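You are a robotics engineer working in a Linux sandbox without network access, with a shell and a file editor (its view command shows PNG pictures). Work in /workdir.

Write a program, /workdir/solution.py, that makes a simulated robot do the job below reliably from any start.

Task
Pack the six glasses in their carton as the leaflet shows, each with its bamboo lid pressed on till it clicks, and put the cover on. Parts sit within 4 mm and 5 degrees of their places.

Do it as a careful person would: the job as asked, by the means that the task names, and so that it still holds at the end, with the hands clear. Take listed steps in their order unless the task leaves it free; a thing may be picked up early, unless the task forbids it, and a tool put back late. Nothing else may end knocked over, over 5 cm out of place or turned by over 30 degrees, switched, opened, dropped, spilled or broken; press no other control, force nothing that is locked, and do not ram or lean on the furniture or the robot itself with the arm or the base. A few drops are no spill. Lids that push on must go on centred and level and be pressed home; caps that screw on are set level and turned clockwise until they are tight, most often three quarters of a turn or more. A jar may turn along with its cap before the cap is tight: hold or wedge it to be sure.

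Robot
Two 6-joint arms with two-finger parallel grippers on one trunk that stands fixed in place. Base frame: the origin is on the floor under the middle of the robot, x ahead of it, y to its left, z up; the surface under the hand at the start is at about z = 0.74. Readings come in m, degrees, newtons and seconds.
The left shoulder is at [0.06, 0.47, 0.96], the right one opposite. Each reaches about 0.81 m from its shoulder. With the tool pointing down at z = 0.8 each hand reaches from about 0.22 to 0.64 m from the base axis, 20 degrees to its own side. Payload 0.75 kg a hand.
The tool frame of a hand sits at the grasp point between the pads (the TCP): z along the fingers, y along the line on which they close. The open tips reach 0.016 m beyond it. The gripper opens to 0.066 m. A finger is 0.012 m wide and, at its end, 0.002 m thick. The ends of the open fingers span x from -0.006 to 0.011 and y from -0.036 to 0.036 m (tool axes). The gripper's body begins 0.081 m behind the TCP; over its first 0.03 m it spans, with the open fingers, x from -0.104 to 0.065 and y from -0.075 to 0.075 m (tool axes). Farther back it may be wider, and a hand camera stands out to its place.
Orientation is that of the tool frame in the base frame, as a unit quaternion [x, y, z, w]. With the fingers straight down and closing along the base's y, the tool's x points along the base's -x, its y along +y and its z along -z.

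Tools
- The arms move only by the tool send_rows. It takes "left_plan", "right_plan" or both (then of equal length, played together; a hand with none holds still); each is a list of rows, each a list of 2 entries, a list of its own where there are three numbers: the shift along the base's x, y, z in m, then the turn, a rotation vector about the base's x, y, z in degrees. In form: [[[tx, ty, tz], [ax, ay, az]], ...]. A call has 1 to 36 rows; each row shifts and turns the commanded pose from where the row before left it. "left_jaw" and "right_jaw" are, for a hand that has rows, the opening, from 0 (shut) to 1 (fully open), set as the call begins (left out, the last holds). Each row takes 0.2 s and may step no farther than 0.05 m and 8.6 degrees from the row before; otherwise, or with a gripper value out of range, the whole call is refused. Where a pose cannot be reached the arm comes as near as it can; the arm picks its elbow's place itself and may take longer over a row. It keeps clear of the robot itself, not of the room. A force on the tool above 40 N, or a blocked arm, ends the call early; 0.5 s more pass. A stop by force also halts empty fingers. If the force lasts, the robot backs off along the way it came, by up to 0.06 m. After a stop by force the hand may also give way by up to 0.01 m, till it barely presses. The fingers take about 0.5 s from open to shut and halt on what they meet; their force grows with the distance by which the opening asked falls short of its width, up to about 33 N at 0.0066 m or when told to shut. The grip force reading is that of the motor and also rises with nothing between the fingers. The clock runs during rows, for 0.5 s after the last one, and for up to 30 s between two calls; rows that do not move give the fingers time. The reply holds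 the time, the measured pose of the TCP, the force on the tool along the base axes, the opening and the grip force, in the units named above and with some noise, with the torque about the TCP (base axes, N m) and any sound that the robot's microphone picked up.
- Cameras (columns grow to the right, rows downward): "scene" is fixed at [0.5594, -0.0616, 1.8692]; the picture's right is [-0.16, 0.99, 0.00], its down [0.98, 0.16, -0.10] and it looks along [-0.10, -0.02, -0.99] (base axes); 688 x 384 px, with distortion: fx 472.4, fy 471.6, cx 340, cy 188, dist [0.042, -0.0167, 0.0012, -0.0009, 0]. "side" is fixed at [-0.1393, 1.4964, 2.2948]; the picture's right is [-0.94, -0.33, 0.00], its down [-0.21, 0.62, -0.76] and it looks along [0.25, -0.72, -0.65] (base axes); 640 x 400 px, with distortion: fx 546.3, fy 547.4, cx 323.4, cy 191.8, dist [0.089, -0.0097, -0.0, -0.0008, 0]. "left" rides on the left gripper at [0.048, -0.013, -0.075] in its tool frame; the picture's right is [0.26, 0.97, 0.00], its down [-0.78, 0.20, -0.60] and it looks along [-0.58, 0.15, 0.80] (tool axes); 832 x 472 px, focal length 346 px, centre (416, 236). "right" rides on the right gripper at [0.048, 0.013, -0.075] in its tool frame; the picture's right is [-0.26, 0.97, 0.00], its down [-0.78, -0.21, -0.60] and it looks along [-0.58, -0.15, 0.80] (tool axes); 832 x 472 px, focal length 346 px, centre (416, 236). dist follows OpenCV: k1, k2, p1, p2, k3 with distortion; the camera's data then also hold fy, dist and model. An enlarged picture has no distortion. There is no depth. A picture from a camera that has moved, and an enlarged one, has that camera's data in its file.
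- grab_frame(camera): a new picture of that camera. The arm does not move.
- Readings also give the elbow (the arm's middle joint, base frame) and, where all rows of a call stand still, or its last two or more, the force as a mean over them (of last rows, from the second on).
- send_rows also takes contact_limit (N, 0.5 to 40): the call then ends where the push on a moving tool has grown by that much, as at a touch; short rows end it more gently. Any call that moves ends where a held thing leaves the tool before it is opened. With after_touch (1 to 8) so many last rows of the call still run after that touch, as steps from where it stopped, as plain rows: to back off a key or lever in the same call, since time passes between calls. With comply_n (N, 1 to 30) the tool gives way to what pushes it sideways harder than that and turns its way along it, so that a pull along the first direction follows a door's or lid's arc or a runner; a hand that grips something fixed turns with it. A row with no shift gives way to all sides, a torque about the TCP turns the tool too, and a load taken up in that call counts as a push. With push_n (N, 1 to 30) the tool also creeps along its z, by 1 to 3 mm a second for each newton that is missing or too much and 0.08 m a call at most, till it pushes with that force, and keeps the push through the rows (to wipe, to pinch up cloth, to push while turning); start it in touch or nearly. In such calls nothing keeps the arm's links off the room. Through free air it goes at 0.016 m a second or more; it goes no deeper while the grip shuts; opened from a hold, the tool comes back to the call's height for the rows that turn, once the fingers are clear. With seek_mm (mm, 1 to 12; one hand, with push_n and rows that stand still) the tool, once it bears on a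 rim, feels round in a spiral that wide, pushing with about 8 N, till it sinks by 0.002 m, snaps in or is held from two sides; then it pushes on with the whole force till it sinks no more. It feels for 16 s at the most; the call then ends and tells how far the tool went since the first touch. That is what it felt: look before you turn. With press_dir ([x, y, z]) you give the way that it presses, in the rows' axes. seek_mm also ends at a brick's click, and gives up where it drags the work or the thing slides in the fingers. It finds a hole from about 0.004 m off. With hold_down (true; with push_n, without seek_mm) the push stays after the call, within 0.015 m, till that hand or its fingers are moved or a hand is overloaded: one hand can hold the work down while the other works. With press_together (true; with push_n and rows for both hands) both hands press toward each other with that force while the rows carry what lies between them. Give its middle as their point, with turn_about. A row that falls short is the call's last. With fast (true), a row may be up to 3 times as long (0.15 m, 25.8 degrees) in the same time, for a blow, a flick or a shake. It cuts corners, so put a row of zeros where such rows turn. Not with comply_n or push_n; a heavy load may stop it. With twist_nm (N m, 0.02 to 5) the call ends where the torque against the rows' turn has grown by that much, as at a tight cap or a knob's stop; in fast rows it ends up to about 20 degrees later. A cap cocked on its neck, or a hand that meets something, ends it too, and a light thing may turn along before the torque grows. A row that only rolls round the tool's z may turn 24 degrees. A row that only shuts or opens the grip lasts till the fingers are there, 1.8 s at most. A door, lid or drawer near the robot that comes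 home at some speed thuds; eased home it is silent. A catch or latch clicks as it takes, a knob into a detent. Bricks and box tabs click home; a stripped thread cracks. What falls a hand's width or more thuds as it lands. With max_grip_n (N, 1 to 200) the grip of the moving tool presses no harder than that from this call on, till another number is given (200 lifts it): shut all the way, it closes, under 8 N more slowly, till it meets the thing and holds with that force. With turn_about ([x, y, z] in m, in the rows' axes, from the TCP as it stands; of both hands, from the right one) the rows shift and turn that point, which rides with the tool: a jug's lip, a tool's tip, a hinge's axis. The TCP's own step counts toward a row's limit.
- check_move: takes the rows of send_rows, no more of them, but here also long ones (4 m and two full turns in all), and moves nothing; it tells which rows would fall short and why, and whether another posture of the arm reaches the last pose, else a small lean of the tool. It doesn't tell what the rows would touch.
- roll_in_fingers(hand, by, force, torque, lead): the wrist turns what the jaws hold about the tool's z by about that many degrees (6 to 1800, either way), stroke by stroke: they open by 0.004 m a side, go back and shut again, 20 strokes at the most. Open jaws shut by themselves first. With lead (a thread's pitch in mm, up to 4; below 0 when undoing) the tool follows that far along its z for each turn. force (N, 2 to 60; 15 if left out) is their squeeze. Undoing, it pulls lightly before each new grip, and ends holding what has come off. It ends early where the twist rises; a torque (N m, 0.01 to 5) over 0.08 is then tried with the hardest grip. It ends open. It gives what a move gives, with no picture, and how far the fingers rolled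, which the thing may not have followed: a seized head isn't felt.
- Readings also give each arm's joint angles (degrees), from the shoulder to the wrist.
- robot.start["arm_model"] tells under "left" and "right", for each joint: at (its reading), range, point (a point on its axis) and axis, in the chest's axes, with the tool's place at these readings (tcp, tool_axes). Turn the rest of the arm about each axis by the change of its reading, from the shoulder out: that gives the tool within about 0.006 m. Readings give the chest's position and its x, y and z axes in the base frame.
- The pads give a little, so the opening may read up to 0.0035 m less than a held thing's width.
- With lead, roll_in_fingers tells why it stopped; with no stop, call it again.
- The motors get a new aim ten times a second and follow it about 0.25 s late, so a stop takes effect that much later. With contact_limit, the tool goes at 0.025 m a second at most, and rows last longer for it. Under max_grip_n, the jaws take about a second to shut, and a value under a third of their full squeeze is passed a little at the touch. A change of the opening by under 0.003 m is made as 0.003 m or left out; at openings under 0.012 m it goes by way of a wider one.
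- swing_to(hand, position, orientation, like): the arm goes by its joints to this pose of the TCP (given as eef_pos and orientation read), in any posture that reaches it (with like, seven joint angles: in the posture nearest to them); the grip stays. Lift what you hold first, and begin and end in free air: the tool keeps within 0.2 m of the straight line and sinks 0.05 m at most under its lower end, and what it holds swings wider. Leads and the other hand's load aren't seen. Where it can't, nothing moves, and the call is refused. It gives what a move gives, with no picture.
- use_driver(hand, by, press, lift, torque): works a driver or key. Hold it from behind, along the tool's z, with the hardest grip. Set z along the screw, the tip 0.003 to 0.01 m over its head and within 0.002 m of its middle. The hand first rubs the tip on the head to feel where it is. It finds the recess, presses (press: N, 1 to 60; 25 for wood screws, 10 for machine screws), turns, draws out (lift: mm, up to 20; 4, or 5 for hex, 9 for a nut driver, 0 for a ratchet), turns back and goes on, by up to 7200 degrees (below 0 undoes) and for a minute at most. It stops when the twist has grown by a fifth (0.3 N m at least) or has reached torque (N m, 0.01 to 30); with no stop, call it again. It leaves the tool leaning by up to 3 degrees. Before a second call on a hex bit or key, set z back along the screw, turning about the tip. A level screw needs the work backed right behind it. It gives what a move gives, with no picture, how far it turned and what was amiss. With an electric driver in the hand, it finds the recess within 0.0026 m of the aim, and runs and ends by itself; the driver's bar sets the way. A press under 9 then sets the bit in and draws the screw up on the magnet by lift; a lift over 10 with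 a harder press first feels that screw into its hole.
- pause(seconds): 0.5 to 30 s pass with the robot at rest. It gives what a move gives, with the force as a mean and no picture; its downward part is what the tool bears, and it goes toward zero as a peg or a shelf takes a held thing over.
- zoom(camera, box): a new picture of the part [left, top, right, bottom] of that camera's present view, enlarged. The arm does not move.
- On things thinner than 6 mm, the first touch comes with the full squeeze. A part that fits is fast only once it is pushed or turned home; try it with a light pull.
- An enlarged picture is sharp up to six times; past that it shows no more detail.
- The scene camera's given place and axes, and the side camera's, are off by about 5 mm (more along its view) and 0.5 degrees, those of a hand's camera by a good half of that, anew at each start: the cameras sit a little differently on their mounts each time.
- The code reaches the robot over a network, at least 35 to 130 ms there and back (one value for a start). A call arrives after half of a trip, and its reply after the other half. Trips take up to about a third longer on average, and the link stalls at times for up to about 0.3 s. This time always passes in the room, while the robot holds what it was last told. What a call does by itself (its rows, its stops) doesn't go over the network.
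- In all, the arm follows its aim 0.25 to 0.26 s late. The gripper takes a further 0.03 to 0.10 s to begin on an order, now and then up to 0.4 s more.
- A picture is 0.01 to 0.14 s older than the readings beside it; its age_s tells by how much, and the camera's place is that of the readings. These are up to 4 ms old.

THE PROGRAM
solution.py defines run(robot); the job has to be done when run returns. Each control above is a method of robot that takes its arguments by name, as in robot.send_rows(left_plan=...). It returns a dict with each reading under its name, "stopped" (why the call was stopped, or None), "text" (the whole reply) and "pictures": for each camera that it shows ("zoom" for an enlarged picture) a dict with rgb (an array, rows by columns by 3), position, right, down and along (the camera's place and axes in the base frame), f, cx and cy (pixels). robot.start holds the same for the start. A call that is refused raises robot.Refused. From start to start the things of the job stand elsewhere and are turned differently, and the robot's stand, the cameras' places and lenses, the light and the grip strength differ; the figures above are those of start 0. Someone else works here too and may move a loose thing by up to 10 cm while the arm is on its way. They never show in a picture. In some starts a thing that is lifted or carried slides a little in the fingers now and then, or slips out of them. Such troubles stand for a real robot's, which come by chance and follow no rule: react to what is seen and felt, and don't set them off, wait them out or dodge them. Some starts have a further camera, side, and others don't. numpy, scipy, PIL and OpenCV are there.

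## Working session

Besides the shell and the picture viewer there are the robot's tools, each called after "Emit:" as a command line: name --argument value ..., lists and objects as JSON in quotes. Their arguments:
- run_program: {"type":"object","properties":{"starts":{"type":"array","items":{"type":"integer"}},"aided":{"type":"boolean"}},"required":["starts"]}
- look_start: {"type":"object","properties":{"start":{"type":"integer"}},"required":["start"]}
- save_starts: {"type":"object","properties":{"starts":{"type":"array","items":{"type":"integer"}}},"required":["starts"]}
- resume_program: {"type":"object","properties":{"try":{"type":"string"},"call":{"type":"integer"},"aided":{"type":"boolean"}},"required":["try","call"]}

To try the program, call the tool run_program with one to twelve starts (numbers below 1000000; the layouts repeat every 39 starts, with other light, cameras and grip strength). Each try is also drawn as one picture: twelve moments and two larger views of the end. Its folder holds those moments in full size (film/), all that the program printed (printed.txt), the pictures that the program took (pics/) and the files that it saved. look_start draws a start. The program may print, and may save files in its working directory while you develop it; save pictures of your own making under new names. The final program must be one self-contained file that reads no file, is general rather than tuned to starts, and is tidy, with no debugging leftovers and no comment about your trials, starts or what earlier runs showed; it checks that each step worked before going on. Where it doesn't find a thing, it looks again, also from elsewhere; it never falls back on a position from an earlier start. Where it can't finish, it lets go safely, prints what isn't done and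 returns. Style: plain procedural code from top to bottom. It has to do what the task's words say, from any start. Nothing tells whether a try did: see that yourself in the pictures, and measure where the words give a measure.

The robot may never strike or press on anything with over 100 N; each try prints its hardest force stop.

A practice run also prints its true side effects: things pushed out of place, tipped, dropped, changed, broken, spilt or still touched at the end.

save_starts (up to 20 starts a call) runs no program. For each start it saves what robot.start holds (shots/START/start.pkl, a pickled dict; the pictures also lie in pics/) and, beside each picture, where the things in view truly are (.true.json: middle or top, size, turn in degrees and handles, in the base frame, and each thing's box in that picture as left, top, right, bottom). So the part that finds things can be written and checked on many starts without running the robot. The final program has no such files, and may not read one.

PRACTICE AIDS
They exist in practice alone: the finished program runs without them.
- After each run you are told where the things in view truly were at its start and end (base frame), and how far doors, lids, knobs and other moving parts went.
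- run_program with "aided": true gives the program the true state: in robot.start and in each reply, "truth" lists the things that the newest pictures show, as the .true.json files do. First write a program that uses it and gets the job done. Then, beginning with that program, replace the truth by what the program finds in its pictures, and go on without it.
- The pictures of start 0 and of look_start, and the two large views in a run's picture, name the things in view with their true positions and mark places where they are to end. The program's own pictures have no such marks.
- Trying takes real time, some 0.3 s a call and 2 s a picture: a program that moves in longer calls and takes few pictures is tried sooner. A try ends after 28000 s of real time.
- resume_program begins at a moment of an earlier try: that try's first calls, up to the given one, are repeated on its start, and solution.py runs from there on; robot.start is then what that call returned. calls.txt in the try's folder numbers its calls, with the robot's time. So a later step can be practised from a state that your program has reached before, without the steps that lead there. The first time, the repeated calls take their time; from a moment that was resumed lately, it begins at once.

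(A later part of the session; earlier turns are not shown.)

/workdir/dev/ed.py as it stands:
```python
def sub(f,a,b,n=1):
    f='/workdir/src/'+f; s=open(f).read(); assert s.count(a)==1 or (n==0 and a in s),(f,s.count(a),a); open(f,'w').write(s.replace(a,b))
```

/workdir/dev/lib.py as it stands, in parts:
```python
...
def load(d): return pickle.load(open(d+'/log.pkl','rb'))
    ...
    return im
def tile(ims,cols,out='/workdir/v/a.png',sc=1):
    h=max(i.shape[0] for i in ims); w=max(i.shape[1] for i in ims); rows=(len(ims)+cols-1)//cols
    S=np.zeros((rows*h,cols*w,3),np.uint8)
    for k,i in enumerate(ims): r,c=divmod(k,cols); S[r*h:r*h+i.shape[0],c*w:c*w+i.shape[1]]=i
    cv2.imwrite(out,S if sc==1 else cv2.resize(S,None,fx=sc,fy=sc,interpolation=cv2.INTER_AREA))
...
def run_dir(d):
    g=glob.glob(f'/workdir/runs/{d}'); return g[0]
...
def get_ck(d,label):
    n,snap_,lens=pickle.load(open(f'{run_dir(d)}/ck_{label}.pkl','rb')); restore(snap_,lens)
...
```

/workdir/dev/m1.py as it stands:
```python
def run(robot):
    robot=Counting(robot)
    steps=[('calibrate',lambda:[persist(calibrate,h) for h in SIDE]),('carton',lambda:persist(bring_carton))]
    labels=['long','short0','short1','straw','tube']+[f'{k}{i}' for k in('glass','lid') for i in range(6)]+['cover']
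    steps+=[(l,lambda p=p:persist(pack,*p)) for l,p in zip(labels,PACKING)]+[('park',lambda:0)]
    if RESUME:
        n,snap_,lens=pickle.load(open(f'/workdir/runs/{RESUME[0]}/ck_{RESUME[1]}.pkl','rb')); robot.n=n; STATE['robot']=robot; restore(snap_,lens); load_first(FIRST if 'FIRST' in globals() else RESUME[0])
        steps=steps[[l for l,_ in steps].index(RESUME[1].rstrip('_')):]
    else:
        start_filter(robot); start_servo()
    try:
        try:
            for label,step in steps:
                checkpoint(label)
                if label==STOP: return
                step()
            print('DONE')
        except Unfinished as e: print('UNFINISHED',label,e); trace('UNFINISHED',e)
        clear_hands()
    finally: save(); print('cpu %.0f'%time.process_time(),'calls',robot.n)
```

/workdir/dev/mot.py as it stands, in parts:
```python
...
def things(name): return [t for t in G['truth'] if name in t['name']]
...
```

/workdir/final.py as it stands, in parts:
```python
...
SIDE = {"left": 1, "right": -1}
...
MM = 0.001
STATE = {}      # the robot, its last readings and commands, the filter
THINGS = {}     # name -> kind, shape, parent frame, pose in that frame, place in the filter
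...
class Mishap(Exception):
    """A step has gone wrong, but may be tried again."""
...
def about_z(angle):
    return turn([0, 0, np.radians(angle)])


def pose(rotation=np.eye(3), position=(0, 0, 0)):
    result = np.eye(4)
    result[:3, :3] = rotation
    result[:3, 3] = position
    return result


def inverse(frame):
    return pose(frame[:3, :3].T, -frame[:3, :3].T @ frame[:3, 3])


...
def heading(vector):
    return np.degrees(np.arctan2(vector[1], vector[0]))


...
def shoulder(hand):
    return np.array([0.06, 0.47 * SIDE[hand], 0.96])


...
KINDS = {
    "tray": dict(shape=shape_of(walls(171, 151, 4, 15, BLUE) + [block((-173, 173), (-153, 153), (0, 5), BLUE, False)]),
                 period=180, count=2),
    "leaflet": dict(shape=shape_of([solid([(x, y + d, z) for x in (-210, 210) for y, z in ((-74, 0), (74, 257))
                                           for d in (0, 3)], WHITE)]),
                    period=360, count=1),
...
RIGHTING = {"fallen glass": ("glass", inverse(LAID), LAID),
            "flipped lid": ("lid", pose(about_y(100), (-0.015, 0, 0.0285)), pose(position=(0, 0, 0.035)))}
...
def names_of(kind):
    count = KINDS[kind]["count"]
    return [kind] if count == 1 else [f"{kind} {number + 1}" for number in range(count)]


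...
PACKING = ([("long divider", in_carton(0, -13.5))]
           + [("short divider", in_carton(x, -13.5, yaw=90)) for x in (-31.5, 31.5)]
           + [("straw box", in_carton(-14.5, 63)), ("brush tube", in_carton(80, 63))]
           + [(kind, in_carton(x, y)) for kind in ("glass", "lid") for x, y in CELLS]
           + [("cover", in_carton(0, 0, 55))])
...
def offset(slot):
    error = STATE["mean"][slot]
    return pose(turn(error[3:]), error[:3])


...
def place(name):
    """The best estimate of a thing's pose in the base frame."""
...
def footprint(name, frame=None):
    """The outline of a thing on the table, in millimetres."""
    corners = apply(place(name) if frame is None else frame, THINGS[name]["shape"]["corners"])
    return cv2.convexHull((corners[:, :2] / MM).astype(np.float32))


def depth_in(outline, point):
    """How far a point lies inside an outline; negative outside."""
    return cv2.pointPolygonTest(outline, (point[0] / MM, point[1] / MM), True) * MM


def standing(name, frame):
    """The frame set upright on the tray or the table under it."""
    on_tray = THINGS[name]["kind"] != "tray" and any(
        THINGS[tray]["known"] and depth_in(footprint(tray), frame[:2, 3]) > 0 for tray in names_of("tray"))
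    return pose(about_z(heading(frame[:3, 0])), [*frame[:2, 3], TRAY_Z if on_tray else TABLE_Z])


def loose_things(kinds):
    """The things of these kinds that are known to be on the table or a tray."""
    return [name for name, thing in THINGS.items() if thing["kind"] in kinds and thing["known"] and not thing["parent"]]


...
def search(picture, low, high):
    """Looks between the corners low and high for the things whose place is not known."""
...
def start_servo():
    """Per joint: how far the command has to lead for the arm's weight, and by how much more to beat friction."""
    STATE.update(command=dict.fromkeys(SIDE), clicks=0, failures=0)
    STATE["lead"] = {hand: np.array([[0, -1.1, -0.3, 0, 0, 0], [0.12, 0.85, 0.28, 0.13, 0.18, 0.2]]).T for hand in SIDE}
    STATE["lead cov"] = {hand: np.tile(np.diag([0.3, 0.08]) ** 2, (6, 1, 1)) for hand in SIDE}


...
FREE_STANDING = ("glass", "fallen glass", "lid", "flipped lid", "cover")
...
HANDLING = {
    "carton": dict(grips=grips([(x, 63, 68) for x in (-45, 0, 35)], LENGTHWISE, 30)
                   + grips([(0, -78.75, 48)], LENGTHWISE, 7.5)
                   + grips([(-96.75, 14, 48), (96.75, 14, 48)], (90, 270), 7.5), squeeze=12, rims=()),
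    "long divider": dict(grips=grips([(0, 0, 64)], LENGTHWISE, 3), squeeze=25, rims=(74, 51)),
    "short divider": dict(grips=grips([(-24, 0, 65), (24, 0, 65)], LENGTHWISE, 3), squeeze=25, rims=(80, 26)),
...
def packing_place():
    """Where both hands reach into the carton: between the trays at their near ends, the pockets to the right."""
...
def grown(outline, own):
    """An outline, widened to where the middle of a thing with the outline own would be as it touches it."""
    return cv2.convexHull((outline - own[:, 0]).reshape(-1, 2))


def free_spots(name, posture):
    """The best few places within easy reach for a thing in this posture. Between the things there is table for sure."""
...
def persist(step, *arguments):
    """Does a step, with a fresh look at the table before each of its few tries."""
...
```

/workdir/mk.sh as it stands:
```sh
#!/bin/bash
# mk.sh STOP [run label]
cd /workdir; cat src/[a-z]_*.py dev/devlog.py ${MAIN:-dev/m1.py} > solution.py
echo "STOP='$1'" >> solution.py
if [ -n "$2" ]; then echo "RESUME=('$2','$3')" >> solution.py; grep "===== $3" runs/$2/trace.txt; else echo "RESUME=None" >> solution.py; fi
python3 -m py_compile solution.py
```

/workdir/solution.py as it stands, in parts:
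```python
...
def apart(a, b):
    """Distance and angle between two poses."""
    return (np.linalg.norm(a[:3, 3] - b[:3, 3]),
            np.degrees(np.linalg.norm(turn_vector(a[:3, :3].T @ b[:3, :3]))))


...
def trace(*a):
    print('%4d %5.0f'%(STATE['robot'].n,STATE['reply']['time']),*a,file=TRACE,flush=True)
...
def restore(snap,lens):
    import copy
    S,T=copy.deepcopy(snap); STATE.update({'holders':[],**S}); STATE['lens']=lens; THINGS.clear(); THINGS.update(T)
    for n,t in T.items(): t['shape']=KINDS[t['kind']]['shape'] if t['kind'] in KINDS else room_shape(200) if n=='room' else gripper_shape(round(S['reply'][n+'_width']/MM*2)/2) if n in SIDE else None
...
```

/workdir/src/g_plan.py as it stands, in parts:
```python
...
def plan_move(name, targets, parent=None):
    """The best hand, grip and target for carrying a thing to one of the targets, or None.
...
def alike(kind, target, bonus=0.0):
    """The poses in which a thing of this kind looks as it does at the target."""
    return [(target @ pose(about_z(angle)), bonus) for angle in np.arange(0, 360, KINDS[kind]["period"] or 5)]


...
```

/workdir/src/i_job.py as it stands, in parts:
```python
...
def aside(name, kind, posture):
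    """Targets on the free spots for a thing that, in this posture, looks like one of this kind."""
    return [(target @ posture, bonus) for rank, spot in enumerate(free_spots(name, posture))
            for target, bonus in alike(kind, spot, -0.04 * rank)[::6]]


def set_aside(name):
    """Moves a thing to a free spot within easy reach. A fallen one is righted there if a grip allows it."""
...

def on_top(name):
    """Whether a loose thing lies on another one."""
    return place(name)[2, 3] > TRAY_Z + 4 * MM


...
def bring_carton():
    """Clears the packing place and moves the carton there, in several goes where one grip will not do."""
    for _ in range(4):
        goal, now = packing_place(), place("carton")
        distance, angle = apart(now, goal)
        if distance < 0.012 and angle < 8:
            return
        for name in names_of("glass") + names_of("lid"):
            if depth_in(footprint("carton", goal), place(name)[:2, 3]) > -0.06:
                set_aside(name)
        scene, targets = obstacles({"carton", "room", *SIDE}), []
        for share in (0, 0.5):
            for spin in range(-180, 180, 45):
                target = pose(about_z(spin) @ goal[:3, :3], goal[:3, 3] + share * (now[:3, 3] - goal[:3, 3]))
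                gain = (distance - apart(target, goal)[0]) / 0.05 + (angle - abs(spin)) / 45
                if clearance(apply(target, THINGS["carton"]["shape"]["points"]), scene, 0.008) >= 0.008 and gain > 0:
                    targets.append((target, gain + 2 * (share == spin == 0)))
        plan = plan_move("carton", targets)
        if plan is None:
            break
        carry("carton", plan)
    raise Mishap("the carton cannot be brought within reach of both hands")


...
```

```bash
cd /workdir; cp final.py solution.py; cat runs/060_start1048/trace.txt | cut -c1-170 | tail -30; cd dev; cat > c8.py <<'P'
from lib import *
import lib
d='060_start1048'
lens,L=load(run_dir(d))
e=[e for e in L if e[0]=='pic'][-1]; restore(e[3],lens)
STATE['failures']=0
for n in THINGS:
    if THINGS[n]['kind'] in KINDS: print(n, THINGS[n]['known'], place(n)[:3,3].round(3), round(heading(place(n)[:3,0])))
print(packing_place()[:3,3])
print([s[:3,3] for s in free_spots('lid 3',pose())])
im=np.full((1100,900,3),255,np.uint8)
f=lambda p: np.round(np.c_[450-np.array(p).reshape(-1,2)[:,1]*0.7, 700-np.array(p).reshape(-1,2)[:,0]*0.7]).astype(np.int32)
for n in THINGS:
    if THINGS[n]['kind'] in KINDS: cv2.polylines(im,[f(footprint(n))],True,(0,0,0)); cv2.putText(im,n,tuple(map(int,f(place(n)[:2,3]/MM)[0]-[20,0])),0,0.35,(200,0,0))
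cv2.polylines(im,[f(footprint('carton',packing_place()))],True,(0,0,255))
cv2.imwrite('/workdir/v/a.png',im[:700])
P
python3 c8.py; grep -n "def footprint" -A14 ../src/*.py; grep -n "def loose_things" -A6 ../src/*.py; grep -n "def standing" -A12 ../src/*.py; grep -n "def depth_in" -A5 ../src/*.py
```

```text
  34    66 calibrate right 0.96 0.95 1.00 - 0.86 0.82 0.85 - - -
  36    70 calibrate right 0.98 0.89 0.99 0.91 - - - - - -
  38    74 calibrate right 0.96 0.94 0.95 - - - - - - -
  39    82 ===== carton
  45    82 check can:94 cor:100 lor:98 sh1:94 sh2:95 stx:85 bre:79 gl1:92 gl2:91 gl3:82 gl4:78 gl5:76 gl6:69 li1:97 li2:99 li3:97 li4:99 li5:97 li6:94 
  45    82 plan glass 1 left tilt 10.0 score 1.76 yaw -30 to -30
  48    92  look left glass 1:0.93
  50    94  look left glass 1:0.91
  51    97  at grip [0.7 0.4 0.2]
  52    98  width 55.4 30.5
  54   101  look left glass 1:0.80
  56   103  look left glass 1:0.76
  56   103   off 2.7 height 25.4 lean 0.6 Fz -0.8 slip [ 0.57  0.09 -0.62] [-0.05  0.03 -0.02]
  58   107   push 1.5 [1.   0.02] -0.9
  59   107  look left glass 1:0.81
  59   107   off 0.9 height -0.1 lean 0.1 Fz -0.9 slip [ 0.55  0.07 -0.58] [-0.1   0.15 -0.02]
  64   114  look left glass 1:0.98
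  64   114 placed glass 1 off 0.7 height 0.0 lean 0.0
  64   114 MISHAP the lid 3 cannot be moved
  71   122 check can:94 cor:100 lor:98 sh1:94 sh2:94 stx:85 bre:81 gl1:89 gl2:90 gl3:82 gl4:77 gl5:77 gl6:70 li1:98 li2:99 li3:97 li4:98 li5:96 li6:93 
  71   122 MISHAP the lid 3 cannot be moved
  77   122 check can:94 cor:100 lor:98 sh1:94 sh2:95 stx:85 bre:79 gl1:88 gl2:91 gl3:82 gl4:77 gl5:77 gl6:69 li1:98 li2:99 li3:97 li4:99 li5:97 li6:93 
  77   122 MISHAP the lid 3 cannot be moved
  83   122 check can:94 cor:100 lor:98 sh1:95 sh2:94 stx:85 bre:79 gl1:88 gl2:90 gl3:83 gl4:77 gl5:77 gl6:69 li1:98 li2:99 li3:97 li4:98 li5:97 li6:92 
  83   122 MISHAP the lid 3 cannot be moved
  89   122 check can:94 cor:100 lor:98 sh1:94 sh2:95 stx:85 bre:79 gl1:88 gl2:90 gl3:82 gl4:77 gl5:77 gl6:69 li1:98 li2:99 li3:97 li4:99 li5:97 li6:92 
  89   122 MISHAP the lid 3 cannot be moved
  95   122 check can:94 cor:100 lor:98 sh1:94 sh2:95 stx:85 bre:79 gl1:89 gl2:90 gl3:83 gl4:78 gl5:76 gl6:69 li1:98 li2:99 li3:97 li4:99 li5:97 li6:93 
  95   122 MISHAP the lid 3 cannot be moved
  95   122 UNFINISHED the lid 3 cannot be moved
tray 1 True [ 0.492 -0.316  0.74 ] 180
tray 2 True [0.494 0.272 0.74 ] 180
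leaflet True [ 0.807 -0.085  0.74 ] -87
carton True [ 0.556 -0.02   0.74 ] -91
cover True [ 0.563 -0.281  0.745] 90
long divider True [ 0.437 -0.285  0.745] 90
short divider 1 True [ 0.4   -0.285  0.745] 90
short divider 2 True [ 0.361 -0.285  0.745] 90
straw box True [ 0.563 -0.433  0.745] 0
brush tube True [ 0.402 -0.425  0.745] 0
glass 1 True [0.485 0.185 0.745] 0
glass 2 True [0.538 0.273 0.745] 0
glass 3 True [0.633 0.235 0.745] 0
glass 4 True [0.624 0.367 0.745] 0
glass 5 True [0.538 0.367 0.745] 0
glass 6 True [0.762 0.268 0.74 ] 0
lid 1 True [0.452 0.273 0.745] 0
lid 2 True [0.452 0.367 0.745] 0
lid 3 True [0.391 0.05  0.74 ] 0
lid 4 True [0.369 0.368 0.745] 0
lid 5 True [0.368 0.273 0.745] 0
lid 6 True [0.368 0.179 0.745] 0
[0.413 0.01  0.74 ]
[array([0.575, 0.17 , 0.745]), array([0.56 , 0.2  , 0.745]), array([0.725, 0.185, 0.74 ]), array([0.77 , 0.185, 0.74 ]), array([ 0.725, -0.355,  0.74 ]), array([ 0.71 , -0.385,  0.74 ])]
../src/e_search.py:159:def footprint(name, frame=None):
../src/e_search.py-160-    """The outline of a thing on the table, in millimetres."""
../src/e_search.py-161-    corners = apply(place(name) if frame is None else frame, THINGS[name]["shape"]["corners"])
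../src/e_search.py-162-    return cv2.convexHull((corners[:, :2] / MM).astype(np.float32))
../src/e_search.py-163-
../src/e_search.py-164-
../src/e_search.py-165-def depth_in(outline, point):
../src/e_search.py-166-    """How far a point lies inside an outline; negative outside."""
../src/e_search.py-167-    return cv2.pointPolygonTest(outline, (point[0] / MM, point[1] / MM), True) * MM
../src/e_search.py-168-
../src/e_search.py-169-
../src/e_search.py-170-def standing(name, frame):
../src/e_search.py-171-    """The frame set upright on the tray or the table under it."""
../src/e_search.py-172-    on_tray = THINGS[name]["kind"] != "tray" and any(
../src/e_search.py-173-        THINGS[tray]["known"] and depth_in(footprint(tray), frame[:2, 3]) > 0 for tray in names_of("tray"))
../src/e_search.py:177:def loose_things(kinds):
../src/e_search.py-178-    """The things of these kinds that are known to be on the table or a tray."""
../src/e_search.py-179-    return [name for name, thing in THINGS.items() if thing["kind"] in kinds and thing["known"] and not thing["parent"]]
../src/e_search.py-180-
../src/e_search.py-181-
../src/e_search.py-182-def vacant(name, frame):
../src/e_search.py-183-    """Whether nothing else stands where a thing would at this pose."""
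../src/e_search.py:170:def standing(name, frame):
../src/e_search.py-171-    """The frame set upright on the tray or the table under it."""
../src/e_search.py-172-    on_tray = THINGS[name]["kind"] != "tray" and any(
../src/e_search.py-173-        THINGS[tray]["known"] and depth_in(footprint(tray), frame[:2, 3]) > 0 for tray in names_of("tray"))
../src/e_search.py-174-    return pose(about_z(heading(frame[:3, 0])), [*frame[:2, 3], TRAY_Z if on_tray else TABLE_Z])
../src/e_search.py-175-
../src/e_search.py-176-
../src/e_search.py-177-def loose_things(kinds):
../src/e_search.py-178-    """The things of these kinds that are known to be on the table or a tray."""
../src/e_search.py-179-    return [name for name, thing in THINGS.items() if thing["kind"] in kinds and thing["known"] and not thing["parent"]]
../src/e_search.py-180-
../src/e_search.py-181-
../src/e_search.py-182-def vacant(name, frame):
../src/e_search.py:165:def depth_in(outline, point):
../src/e_search.py-166-    """How far a point lies inside an outline; negative outside."""
../src/e_search.py-167-    return cv2.pointPolygonTest(outline, (point[0] / MM, point[1] / MM), True) * MM
../src/e_search.py-168-
../src/e_search.py-169-
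../src/e_search.py-170-def standing(name, frame):
```

View /workdir/v/a.png

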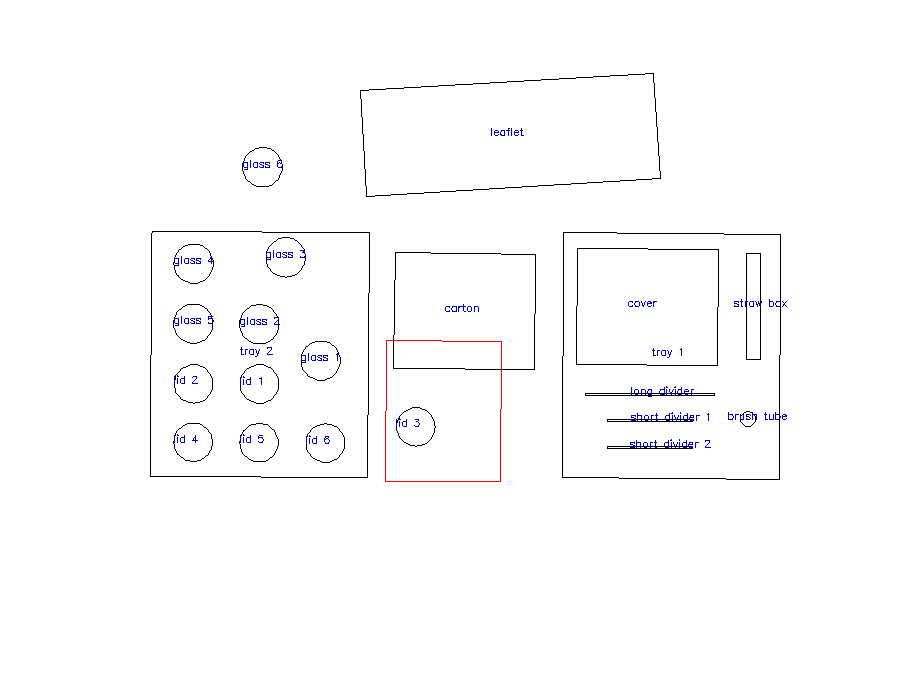

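```bash
cd /workdir/dev; cat > c9.py <<'P'
"""dry run of the planner on recorded layouts, with random displacements"""
from lib import *
import lib,re
G=lib.__dict__
def layouts():
    D={}
    for f in sorted(glob.glob('/workdir/runs/*/ck_carton.pkl')):
        m=re.search(r'runs/(\d+)_start(\d+)',f)
        if int(m[1])>=30: D[int(m[2])%39]=f.split('/')[-2]
    return D
OUT=[]
def carry(name,plan):
    OUT.append(name[:2]+name[-1]+('' if plan['parent'] else '*'))
    if not plan['parent'] and THINGS[name]['kind'] not in (*FREE_STANDING,'carton'): pass
    elif THINGS[name]['kind'] not in (*FREE_STANDING,'carton'): STATE['holders'].append(footprint(name))
    THINGS[name].update(base=plan['target']@inverse(offset(THINGS[name]['slot'])),parent=plan['parent'])
def tr(*a):
    if a[0]=='MISHAP': OUT.append('!'+str(a[1]))
G.update(carry=carry,park_both=lambda:0,check_things=lambda:0,press_home=lambda *a:0,trace=tr)
def shake(rng,n):
    for name in rng.permutation(names_of('glass')+names_of('lid'))[:n]:
        for _ in range(200):
            p=place(name); a=rng.uniform(0,2*np.pi); r=rng.uniform(0.04,0.14)
            q=standing(name,pose(p[:3,:3],p[:3,3]+[r*np.cos(a),r*np.sin(a),0]))
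            own=footprint(name,pose())
            if all(depth_in(grown(footprint(o),own),q[:2,3])<-0.012 for o in loose_things(('leaflet',*HANDLING)) if o!=name) and all(abs(depth_in(footprint(t),q[:2,3]))>0.03 for t in names_of('tray')) and depth_in(cv2.convexHull(np.vstack([footprint(t) for t in names_of('tray')+['leaflet']])),q[:2,3])>0.02:
                THINGS[name]['base']=q@inverse(offset(THINGS[name]['slot'])); break
def dry(d,seed,n,whole):
    get_ck(d,'carton'); STATE['failures']=0; STATE['holders']=[]; STATE['random']=np.random.default_rng(seed); OUT.clear()
    if n: shake(np.random.default_rng(seed),n)
    try:
        persist(bring_carton)
        if whole:
            for p in PACKING: persist(pack,*p)
        return True
    except Unfinished as e: return False
if __name__=='__main__':
    D=layouts(); n,seeds,whole=int(sys.argv[1]),eval(sys.argv[2]),int(sys.argv[3]); bad=0; tot=0
    print(len(D),'layouts; lacking',[k for k in range(39) if k not in D])
    for k,d in sorted(D.items()):
        for seed in seeds:
            t=time.time(); ok=dry(d,seed*100+k,n,whole); bad+=not ok; tot+=1
            if not ok or any(o[0]=='!' for o in OUT): print(k,d,seed,'ok' if ok else 'FAIL','%.0fs'%(time.time()-t),*[o for i,o in enumerate(OUT) if o not in OUT[:i] or o[0]!='!'],flush=True)
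    print('failed',bad,'of',tot)
P
time python3 c9.py 0 "[0]" 0
```

```text
28 layouts; lacking [2, 3, 4, 7, 8, 9, 28, 31, 36, 37, 38]
34 060_start1048 0 FAIL 12s gl1* !the lid 3 cannot be moved
failed 1 of 28
real	0m35.059s
user	0m34.784s
sys	0m0.056s
```

```bash
cd /workdir/dev; export OMP_NUM_THREADS=1 OPENBLAS_NUM_THREADS=1; (time python3 c9.py 2 "range(0,4)" 0 > /tmp/a.txt 2>&1 &  python3 c9.py 4 "range(4,8)" 0 > /tmp/b.txt 2>&1; wait); cat /tmp/a.txt /tmp/b.txt | cut -c1-200
```

```text
28 layouts; lacking [2, 3, 4, 7, 8, 9, 28, 31, 36, 37, 38]
5 031_start83 2 FAIL 4s !the lid 1 cannot be moved
5 031_start83 3 FAIL 4s !the lid 1 cannot be moved
24 033_start141 2 ok 4s !the lid 3 cannot be moved li3* can*
26 033_start143 0 FAIL 11s !the lid 3 cannot be moved
34 060_start1048 0 FAIL 14s gl1* !the lid 3 cannot be moved
34 060_start1048 1 FAIL 13s gl1* !the lid 3 cannot be moved
34 060_start1048 2 FAIL 13s gl1* !the lid 3 cannot be moved
34 060_start1048 3 FAIL 12s gl1* li3* !the lid 6 cannot be moved
failed 7 of 112
28 layouts; lacking [2, 3, 4, 7, 8, 9, 28, 31, 36, 37, 38]
6 031_start84 6 FAIL 7s gl4* !the lid 3 cannot be moved
23 051_start1037 6 FAIL 9s !the lid 6 cannot be moved
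failed 2 of 112
real	4m20.811s
user	4m19.439s
sys	0m0.205s
```

```bash
cd /workdir/dev; cat > c10.py <<'P'
from c9 import *
def plot(title):
    im=np.full((420,620,3),255,np.uint8)
    f=lambda p: np.round(np.c_[310-np.array(p).reshape(-1,2)[:,1]*0.55, 510-np.array(p).reshape(-1,2)[:,0]*0.55]).astype(np.int32)
    for n in THINGS:
        if THINGS[n]['kind'] in KINDS:
            c=(200,0,0) if 'glass' in n else (0,140,200) if 'lid' in n else (0,0,0)
            cv2.polylines(im,[f(footprint(n))],True,c)
            if c!=(0,0,0): cv2.putText(im,n[0]+n[-1],tuple(map(int,f(place(n)[:2,3]/MM)[0]-[8,-4])),0,0.4,c)
    cv2.polylines(im,[f(footprint('carton',packing_place()))],True,(0,0,255))
    for s in free_spots('lid 3',pose()): cv2.circle(im,tuple(map(int,f(s[:2,3]/MM)[0])),3,(0,200,0),-1)
    for h in SIDE: cv2.circle(im,tuple(map(int,f(shoulder(h)[:2]/MM)[0])),5,(0,0,0),-1)
    cv2.putText(im,title,(5,15),0,0.5,(0,0,0)); return im
if __name__=='__main__':
    D=layouts(); ims=[]
    for k,seed,n in eval(sys.argv[1]):
        get_ck(D[k],'carton'); STATE['failures']=0; STATE['holders']=[]
        if n: shake(np.random.default_rng(seed*100+k),n)
        ims.append(plot(f'{k} {seed}'))
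    tile(ims,2)
P
python3 c10.py "[(5,2,2),(5,3,2),(26,0,2),(34,3,2),(6,6,4),(23,6,4)]"
```

```text
(no output)
```

View /workdir/v/a.png

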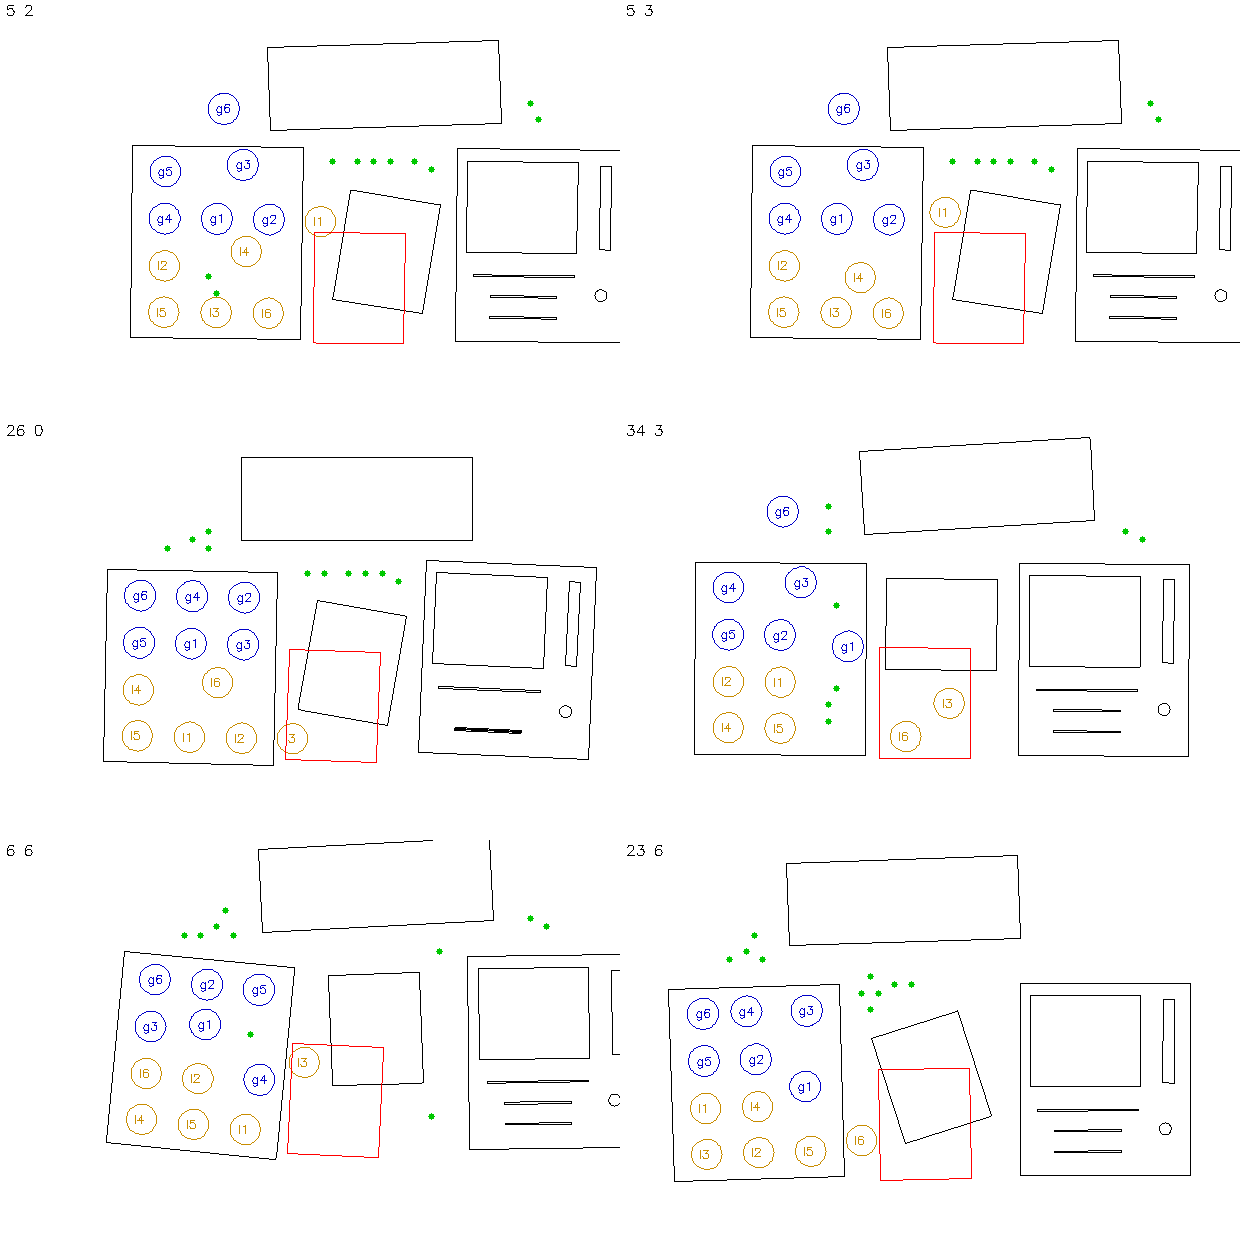

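```bash
cd /workdir; sed -n 1,22p src/a_base.py; grep -n "def vacant" -A10 src/e_search.py; grep -n "ConvexHull" src/*.py; grep -n "RIGHTING =" -A6 src/*.py; grep -n "set_aside\|free_spots\|in_the_way\|aside(" src/*.py; cat dev/ed.py; diff -r src src_old11 && echo src_same
```

```text
"""Packs the dividers, straws, brush and six lidded glasses into the carton and puts the cover on.

Every thing has an edge model. Each picture is fitted to these models, and one Kalman filter keeps the
poses of the things together with the errors of the cameras and of the arms' joint readings.
Lengths are in metres and angles in degrees, but for the models' measures, which are in millimetres.
"""
from contextlib import suppress
from functools import lru_cache
from itertools import product

import cv2
import numpy as np
from scipy.linalg import block_diag
from scipy.spatial import ConvexHull
from scipy.spatial.transform import Rotation

TABLE_Z = 0.740
TRAY_Z = 0.745
SIDE = {"left": 1, "right": -1}
OTHER = {"left": "right", "right": "left"}
MM = 0.001

182:def vacant(name, frame):
183-    """Whether nothing else stands where a thing would at this pose."""
184-    outline = footprint(name, frame)
185-    rivals = loose_things([kind for kind in KINDS if (kind == "tray") == (THINGS[name]["kind"] == "tray")])
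186-    return all(cv2.intersectConvexConvex(outline, footprint(other))[0] < 0.2 * cv2.contourArea(outline)
187-               for other in rivals)
188-
189-
190-def try_at(name, frame, picture):
191-    """Takes a thing as found if it fits the picture at this pose. Returns how well it does."""
192-    kind = THINGS[name]["kind"]
src/a_base.py:14:from scipy.spatial import ConvexHull
src/b_shapes.py:18:    hull = ConvexHull(corners)
src/b_shapes.py:175:RIGHTING = {"fallen glass": ("glass", inverse(LAID), LAID),
src/b_shapes.py-176-            "flipped lid": ("lid", pose(about_y(100), (-0.015, 0, 0.0285)), pose(position=(0, 0, 0.035)))}
src/b_shapes.py-177-SCENERY = ("tray", "leaflet")      # these are only roughly modelled, and never moved
src/b_shapes.py-178-
src/b_shapes.py-179-
src/b_shapes.py-180-def names_of(kind):
src/b_shapes.py-181-    count = KINDS[kind]["count"]
src/g_plan.py:196:def free_spots(name, posture):
src/g_plan.py:221:def in_the_way(name, targets, parent):
src/i_job.py:3:def aside(name, kind, posture):
src/i_job.py:5:    return [(target @ posture, bonus) for rank, spot in enumerate(free_spots(name, posture))
src/i_job.py:9:def set_aside(name):
src/i_job.py:12:    plan = (kind in RIGHTING and plan_move(name, aside(name, *RIGHTING[kind][:2]))
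src/i_job.py:13:            or plan_move(name, aside(name, kind, pose(about_z(heading(place(name)[:3, 0]))))))
src/i_job.py:29:            set_aside(due[0])
src/i_job.py:41:                set_aside(name)
src/i_job.py:90:        neighbour = None if plan else in_the_way(name, alike(kind, target), parent)
src/i_job.py:92:            set_aside(neighbour or name)
def sub(f,a,b,n=1):
    f='/workdir/src/'+f; s=open(f).read(); assert s.count(a)==1 or (n==0 and a in s),(f,s.count(a),a); open(f,'w').write(s.replace(a,b))
src_same
```

```bash
cd /workdir/dev; python3 - <<'P'
from ed import sub
s=open('/workdir/src/g_plan.py').read()
i=s.index('def free_spots(')
s=s[:i]+'''def depths_in(outline, points):
    """How far each of many points lies inside an outline; negative outside."""
    edges = ConvexHull(outline[:, 0] * MM).equations
    return -(points @ edges[:, :2].T + edges[:, 2]).max(1)


def free_spots(name, posture, shunned):
    """The best few places within easy reach for a thing in this posture, well away from the shunned thing, if any.

    Between the things there is table for sure. Two lids, being low, may lie closer together than other things.
    """
    frame, own = place(name), footprint(name, posture)
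    corners = cv2.approxPolyDP(own, 3, True)[:, 0] * MM
    spots = np.mgrid[0.2:0.8:0.005, -0.7:0.7:0.005].reshape(2, -1).T
    trays = [footprint(tray) for tray in names_of("tray")]
    others = [other for other in loose_things(("leaflet", *HANDLING)) if other != name]
    area = cv2.convexHull(np.vstack(trays + [footprint(thing) for thing in (name, *others)]))
    on_area, *on_trays = (np.min([depths_in(ground, spots + corner) for corner in corners], 0)
                          for ground in (area, *trays))
    on_table = np.min([on_area] + [-depths_in(grown(tray, own), spots) for tray in trays], 0)
    keep_off = [(holder, 0.02) for holder in STATE["holders"]] + [(footprint("carton", packing_place()), 0.042)]
    for other in others:
        both_lids = THINGS[name]["kind"] == THINGS[other]["kind"] == "lid"
        keep_off.append((footprint(other), 0.06 if other == shunned else 0.006 if both_lids else 0.02))
    spare = np.min([np.max([on_table, *on_trays], 0) - 0.012]
                   + [-depths_in(grown(outline, own), spots) - gap for outline, gap in keep_off], 0)
    stretch = np.linalg.norm(spots - shoulder("left" if frame[1, 3] > 0 else "right")[:2], axis=1)
    way = np.linalg.norm(spots - frame[:2, 3], axis=1)
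    score = np.minimum(spare, 0.023) - 0.02 * way - 0.15 * np.abs(stretch - 0.42)
    free, chosen = (spare > 0) & (way > 0.025), []
    while free.any() and len(chosen) < 10 + 2 * STATE["failures"]:
        chosen.append(spots[free][np.argmax(score[free])])
        free &= np.linalg.norm(spots - chosen[-1], axis=1) > 0.03
    return [standing(name, pose(position=(*spot, 0))) for spot in chosen]


def plan_aside(name, shunned=None):
    """A plan that takes a thing to a free spot, or None. A fallen one is righted there if a grip allows it."""
    kind = THINGS[name]["kind"]
    postures = [RIGHTING[kind][:2]] if kind in RIGHTING else []
    for looks_like, posture in postures + [(kind, pose(about_z(heading(place(name)[:3, 0]))))]:
        spots = free_spots(name, posture, shunned)
        plan = plan_move(name, [(target @ posture, bonus) for rank, spot in enumerate(spots)
                                for target, bonus in alike(looks_like, spot, -0.04 * rank)[::6]])
        if plan:
            return plan
    return None


def in_the_way(name, planner):
    """A loose neighbour without which the planner would find a move for a thing, or None."""
    own = footprint(name, pose(place(name)[:3, :3]))
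    for other in loose_things(FREE_STANDING):
        if other != name and depth_in(grown(footprint(other), own), place(name)[:2, 3]) > -0.06:
            THINGS[other]["known"] = False
            plan = planner(name)
            THINGS[other]["known"] = True
            if plan:
                return other
    return None
'''
open('/workdir/src/g_plan.py','w').write(s)
s=open('/workdir/src/i_job.py').read()
a=s.index('def aside('); b=s.index('def on_top(')
s=s[:a]+'''def set_aside(name, shunned=None):
    """Moves a thing to a free spot within easy reach, if need be after a neighbour. Returns whether it could."""
    plan = plan_aside(name, shunned)
    if not (plan or shunned):
        neighbour = in_the_way(name, plan_aside)
        plan = neighbour and set_aside(neighbour, name) and plan_aside(name)
    if plan:
        carry(name, plan)
    return bool(plan)


'''+s[b:]
open('/workdir/src/i_job.py','w').write(s)
sub('i_job.py','''        if due:
            set_aside(due[0])
''','''        if due and not set_aside(due[0]):
            raise Mishap(f"the {due[0]} cannot be moved")
''')
sub('i_job.py','names_of("glass") + names_of("lid"):\n            if depth_in(footprint("carton", goal)','names_of("lid") + names_of("glass"):\n            if depth_in(footprint("carton", goal)')
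sub('i_job.py','''in_the_way(name, alike(kind, target), parent)
''','''in_the_way(name, lambda thing: plan_move(thing, alike(kind, target), parent))
''')
sub('i_job.py','''            set_aside(neighbour or name)
''','''            set_aside(neighbour or name, neighbour and name)
''')
P
sed -i 's/free_spots(.lid 3.,pose())/free_spots("lid 3",pose(),None)/' c10.py
export OMP_NUM_THREADS=1 OPENBLAS_NUM_THREADS=1; python3 c9.py 0 "[0]" 0;  (time python3 c9.py 2 "range(0,4)" 0 > /tmp/a.txt 2>&1 &  python3 c9.py 4 "range(4,8)" 0 > /tmp/b.txt 2>&1; wait); cat /tmp/a.txt /tmp/b.txt | cut -c1-200
```

```text
28 layouts; lacking [2, 3, 4, 7, 8, 9, 28, 31, 36, 37, 38]
failed 0 of 28
28 layouts; lacking [2, 3, 4, 7, 8, 9, 28, 31, 36, 37, 38]
failed 0 of 112
28 layouts; lacking [2, 3, 4, 7, 8, 9, 28, 31, 36, 37, 38]
6 031_start84 6 FAIL 8s gl4* !the carton cannot be brought within reach of both hands
27 031_start66 7 FAIL 18s !the carton cannot be brought within reach of both hands
failed 2 of 112
real	3m49.148s
user	3m45.708s
sys	0m1.811s
```

```bash
cd /workdir/dev; export OMP_NUM_THREADS=1 OPENBLAS_NUM_THREADS=1; cat > c11.py <<'P'
from c10 import *
D=layouts(); ims=[]
for k,seed,n in eval(sys.argv[1]):
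    get_ck(D[k],'carton'); STATE['failures']=0; STATE['holders']=[]
    if n: shake(np.random.default_rng(seed*100+k),n)
    ims.append(plot(f'{k} {seed} before'))
    ok=dry(D[k],seed*100+k,n,0); ims.append(plot(f'{ok} '+' '.join(o[:8] for o in OUT)))
tile(ims,2)
P
python3 c11.py "[(34,0,0),(6,6,4),(27,7,4)]"
```

```text
(no output)
```

View /workdir/v/a.png

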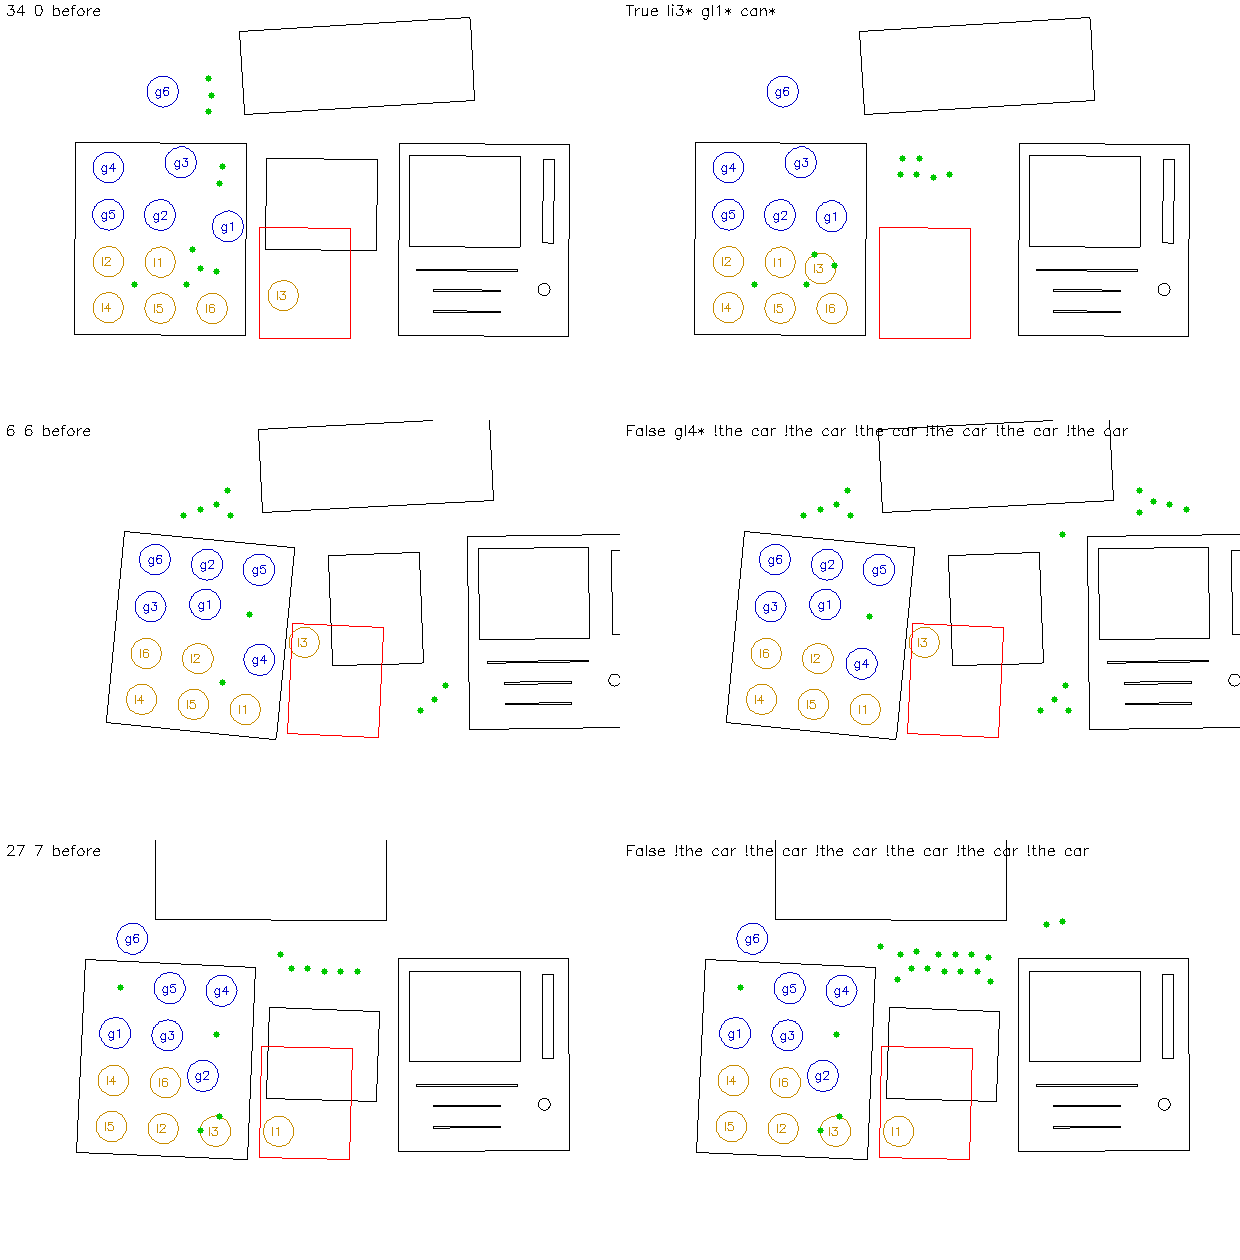

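```bash
cd /workdir/dev; python3 - <<'P'
from ed import sub
sub('g_plan.py','''    """A loose neighbour without which the planner would find a move for a thing, or None."""
    own = footprint(name, pose(place(name)[:3, :3]))
''','''    """A loose neighbour without which the planner would find a move for a thing, or None. Failures widen the circle."""
    own, circle = footprint(name, pose(place(name)[:3, :3])), 0.04 + 0.03 * STATE["failures"]
''')
sub('g_plan.py','place(name)[:2, 3]) > -0.06:\n            THINGS[other]','place(name)[:2, 3]) > -circle:\n            THINGS[other]')
P
export OMP_NUM_THREADS=1 OPENBLAS_NUM_THREADS=1; python3 c11.py "[(6,6,4),(27,7,4)]";  (time timeout 560 python3 c9.py 0 "[0]" 1 > /tmp/a.txt 2>&1 &  timeout 560 python3 c9.py 3 "[9]" 1 > /tmp/b.txt 2>&1; wait); cat /tmp/a.txt /tmp/b.txt | cut -c1-260
```

```text
28 layouts; lacking [2, 3, 4, 7, 8, 9, 28, 31, 36, 37, 38]
failed 0 of 28
28 layouts; lacking [2, 3, 4, 7, 8, 9, 28, 31, 36, 37, 38]
34 060_start1048 9 ok 14s li3* can* lor sh2 sh1 stx bre gl2 gl5 gl1 gl4 gl3 !no grip takes the glass 6 to its place gl6 li6 li4 li3 li5 li1 li2 cor
failed 0 of 28
real	5m24.069s
user	5m20.317s
sys	0m0.788s
```

```bash
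cd /workdir; python3 - <<'P'
s=open('dev/m1.py').read()
s=s.replace("('carton',lambda:persist(bring_carton))]","('tight',lambda:persist(tight)),('carton',lambda:persist(bring_carton))]")
s='''def tight():
    global free_spots
    if any(depth_in(footprint("carton",packing_place()),place(n)[:2,3])>-0.06 for n in names_of('lid')): return
    name=min(names_of('lid'),key=lambda n:place(n)[0,3]+place(n)[1,3]); usual=free_spots
    free_spots=lambda *a:[s for s in usual(*a) if sum(apart(s,place(n))[0]<0.072 for n in names_of('lid') if n!=name)>=4]
    STATE['failures']=3
    try: trace('TIGHT',name,len(free_spots(name,pose(),None)),set_aside(name),[round(apart(place(name),place(n))[0]*1000) for n in names_of('lid')])
    finally: free_spots=usual
'''+s
open('dev/m_tight.py','w').write(s)
P
MAIN=dev/m_tight.py ./mk.sh none; tail -3 solution.py
```

```text
    finally: save(); print('cpu %.0f'%time.process_time(),'calls',robot.n)
STOP='none'
RESUME=None
```

Emit:
run_program --starts '[1048,1014]'

```text
start 1048: the program ran to its end; ended at 1326 s after 1031 calls; force stops 0; side effects: none; picture: runs/061_start1048/film.png
truly, at the start (base frame, m): six-cell carton middle [0.553, -0.02, 0.779], turned -90.0 degrees; small can glass middle [0.533, 0.37, 0.801], turned 90.0 degrees; small can glass middle [0.533, 0.275, 0.801], turned 130.0 degrees; small can glass middle [0.512, 0.151, 0.801], turned -8.0 degrees; small can glass middle [0.619, 0.37, 0.801], turned -150.0 degrees; small can glass middle [0.628, 0.238, 0.801], turned -145.0 degrees; small can glass middle [0.757, 0.273, 0.796], turned -40.0 degrees; long divider middle [0.435, -0.285, 0.785], turned -90.0 degrees; short divider middle [0.397, -0.285, 0.785], turned -90.0 degrees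; short divider middle [0.359, -0.285, 0.785], turned -90.0 degrees; straw box middle [0.56, -0.432, 0.795], turned 0.0 degrees; brush tube middle [0.4, -0.425, 0.801], turned 90.0 degrees; carton cover middle [0.56, -0.28, 0.796], turned -90.0 degrees; small bamboo lid middle [0.447, 0.37, 0.753], turned 90.0 degrees; small bamboo lid middle [0.447, 0.275, 0.753], turned 145.0 degrees; small bamboo lid middle [0.387, 0.05, 0.748], turned -89.0 degrees
truly, at the end (base frame, m): six-cell carton middle [0.409, 0.012, 0.779], turned 180.0 degrees; small can glass middle [0.408, 0.058, 0.8], turned 23.0 degrees; small can glass middle [0.409, -0.004, 0.8], turned 121.0 degrees; small can glass middle [0.471, -0.004, 0.8], turned 2.0 degrees; small can glass middle [0.472, 0.057, 0.8], turned -176.0 degrees; small can glass middle [0.348, -0.005, 0.8], turned 180.0 degrees; small can glass middle [0.348, 0.056, 0.8], turned -4.0 degrees; long divider middle [0.409, 0.026, 0.784], turned 0.0 degrees; short divider middle [0.378, 0.026, 0.784], turned 90.0 degrees; short divider middle [0.441, 0.026, 0.784], turned -90.0 degrees; straw box middle [0.422, -0.051, 0.794], turned 0.0 degrees; brush tube middle [0.328, -0.05, 0.8], turned -91.0 degrees; carton cover middle [0.408, 0.013, 0.846], turned 179.0 degrees; small bamboo lid middle [0.348, 0.056, 0.855], turned -130.0 degrees; small bamboo lid middle [0.348, -0.005, 0.857], turned 111.0 degrees; small bamboo lid middle [0.472, 0.057, 0.855], turned -130.0 degrees
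DONE
cpu 80 calls 1031

start 1014: the program ran to its end; ended at 1228 s after 990 calls; force stops 0; side effects: none; picture: runs/061_start1014/film.png
truly, at the start (base frame, m): six-cell carton middle [0.476, -0.125, 0.779], turned -177.0 degrees; small can glass middle [0.461, 0.271, 0.801], turned 90.0 degrees; small can glass middle [0.462, 0.176, 0.801], turned 130.0 degrees; small can glass middle [0.462, 0.081, 0.801], turned 170.0 degrees; small can glass middle [0.547, 0.271, 0.801], turned -150.0 degrees; small can glass middle [0.721, 0.108, 0.796], turned -178.0 degrees; small can glass middle [0.548, 0.081, 0.801], turned -70.0 degrees; long divider middle [0.385, -0.435, 0.785], turned -90.0 degrees; short divider middle [0.347, -0.435, 0.785], turned -90.0 degrees; short divider middle [0.309, -0.435, 0.785], turned -90.0 degrees; straw box middle [0.51, -0.582, 0.795], turned 0.0 degrees; brush tube middle [0.35, -0.575, 0.801], turned 90.0 degrees; carton cover middle [0.51, -0.43, 0.796], turned -90.0 degrees; small bamboo lid middle [0.375, 0.27, 0.753], turned 90.0 degrees; small bamboo lid middle [0.376, 0.175, 0.753], turned 145.0 degrees; small bamboo lid middle [0.376, 0.08, 0.753], turned -160.0 degrees
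truly, at the end (base frame, m): six-cell carton middle [0.351, -0.084, 0.779], turned -180.0 degrees; small can glass middle [0.413, -0.101, 0.8], turned -20.0 degrees; small can glass middle [0.35, -0.1, 0.8], turned 171.0 degrees; small can glass middle [0.352, -0.039, 0.8], turned 176.0 degrees; small can glass middle [0.413, -0.04, 0.8], turned -125.0 degrees; small can glass middle [0.287, -0.038, 0.8], turned -73.0 degrees; small can glass middle [0.288, -0.101, 0.8], turned -74.0 degrees; long divider middle [0.35, -0.07, 0.784], turned 0.0 degrees; short divider middle [0.318, -0.071, 0.784], turned 90.0 degrees; short divider middle [0.382, -0.071, 0.784], turned 90.0 degrees; straw box middle [0.365, -0.146, 0.794], turned 1.0 degrees; brush tube middle [0.27, -0.147, 0.8], turned -75.0 degrees; carton cover middle [0.351, -0.084, 0.846], turned 0.0 degrees; small bamboo lid middle [0.413, -0.04, 0.855], turned -49.0 degrees; small bamboo lid middle [0.288, -0.101, 0.855], turned 22.0 degrees; small bamboo lid middle [0.287, -0.038, 0.855], turned 155.0 degrees
DONE
cpu 80 calls 990
```

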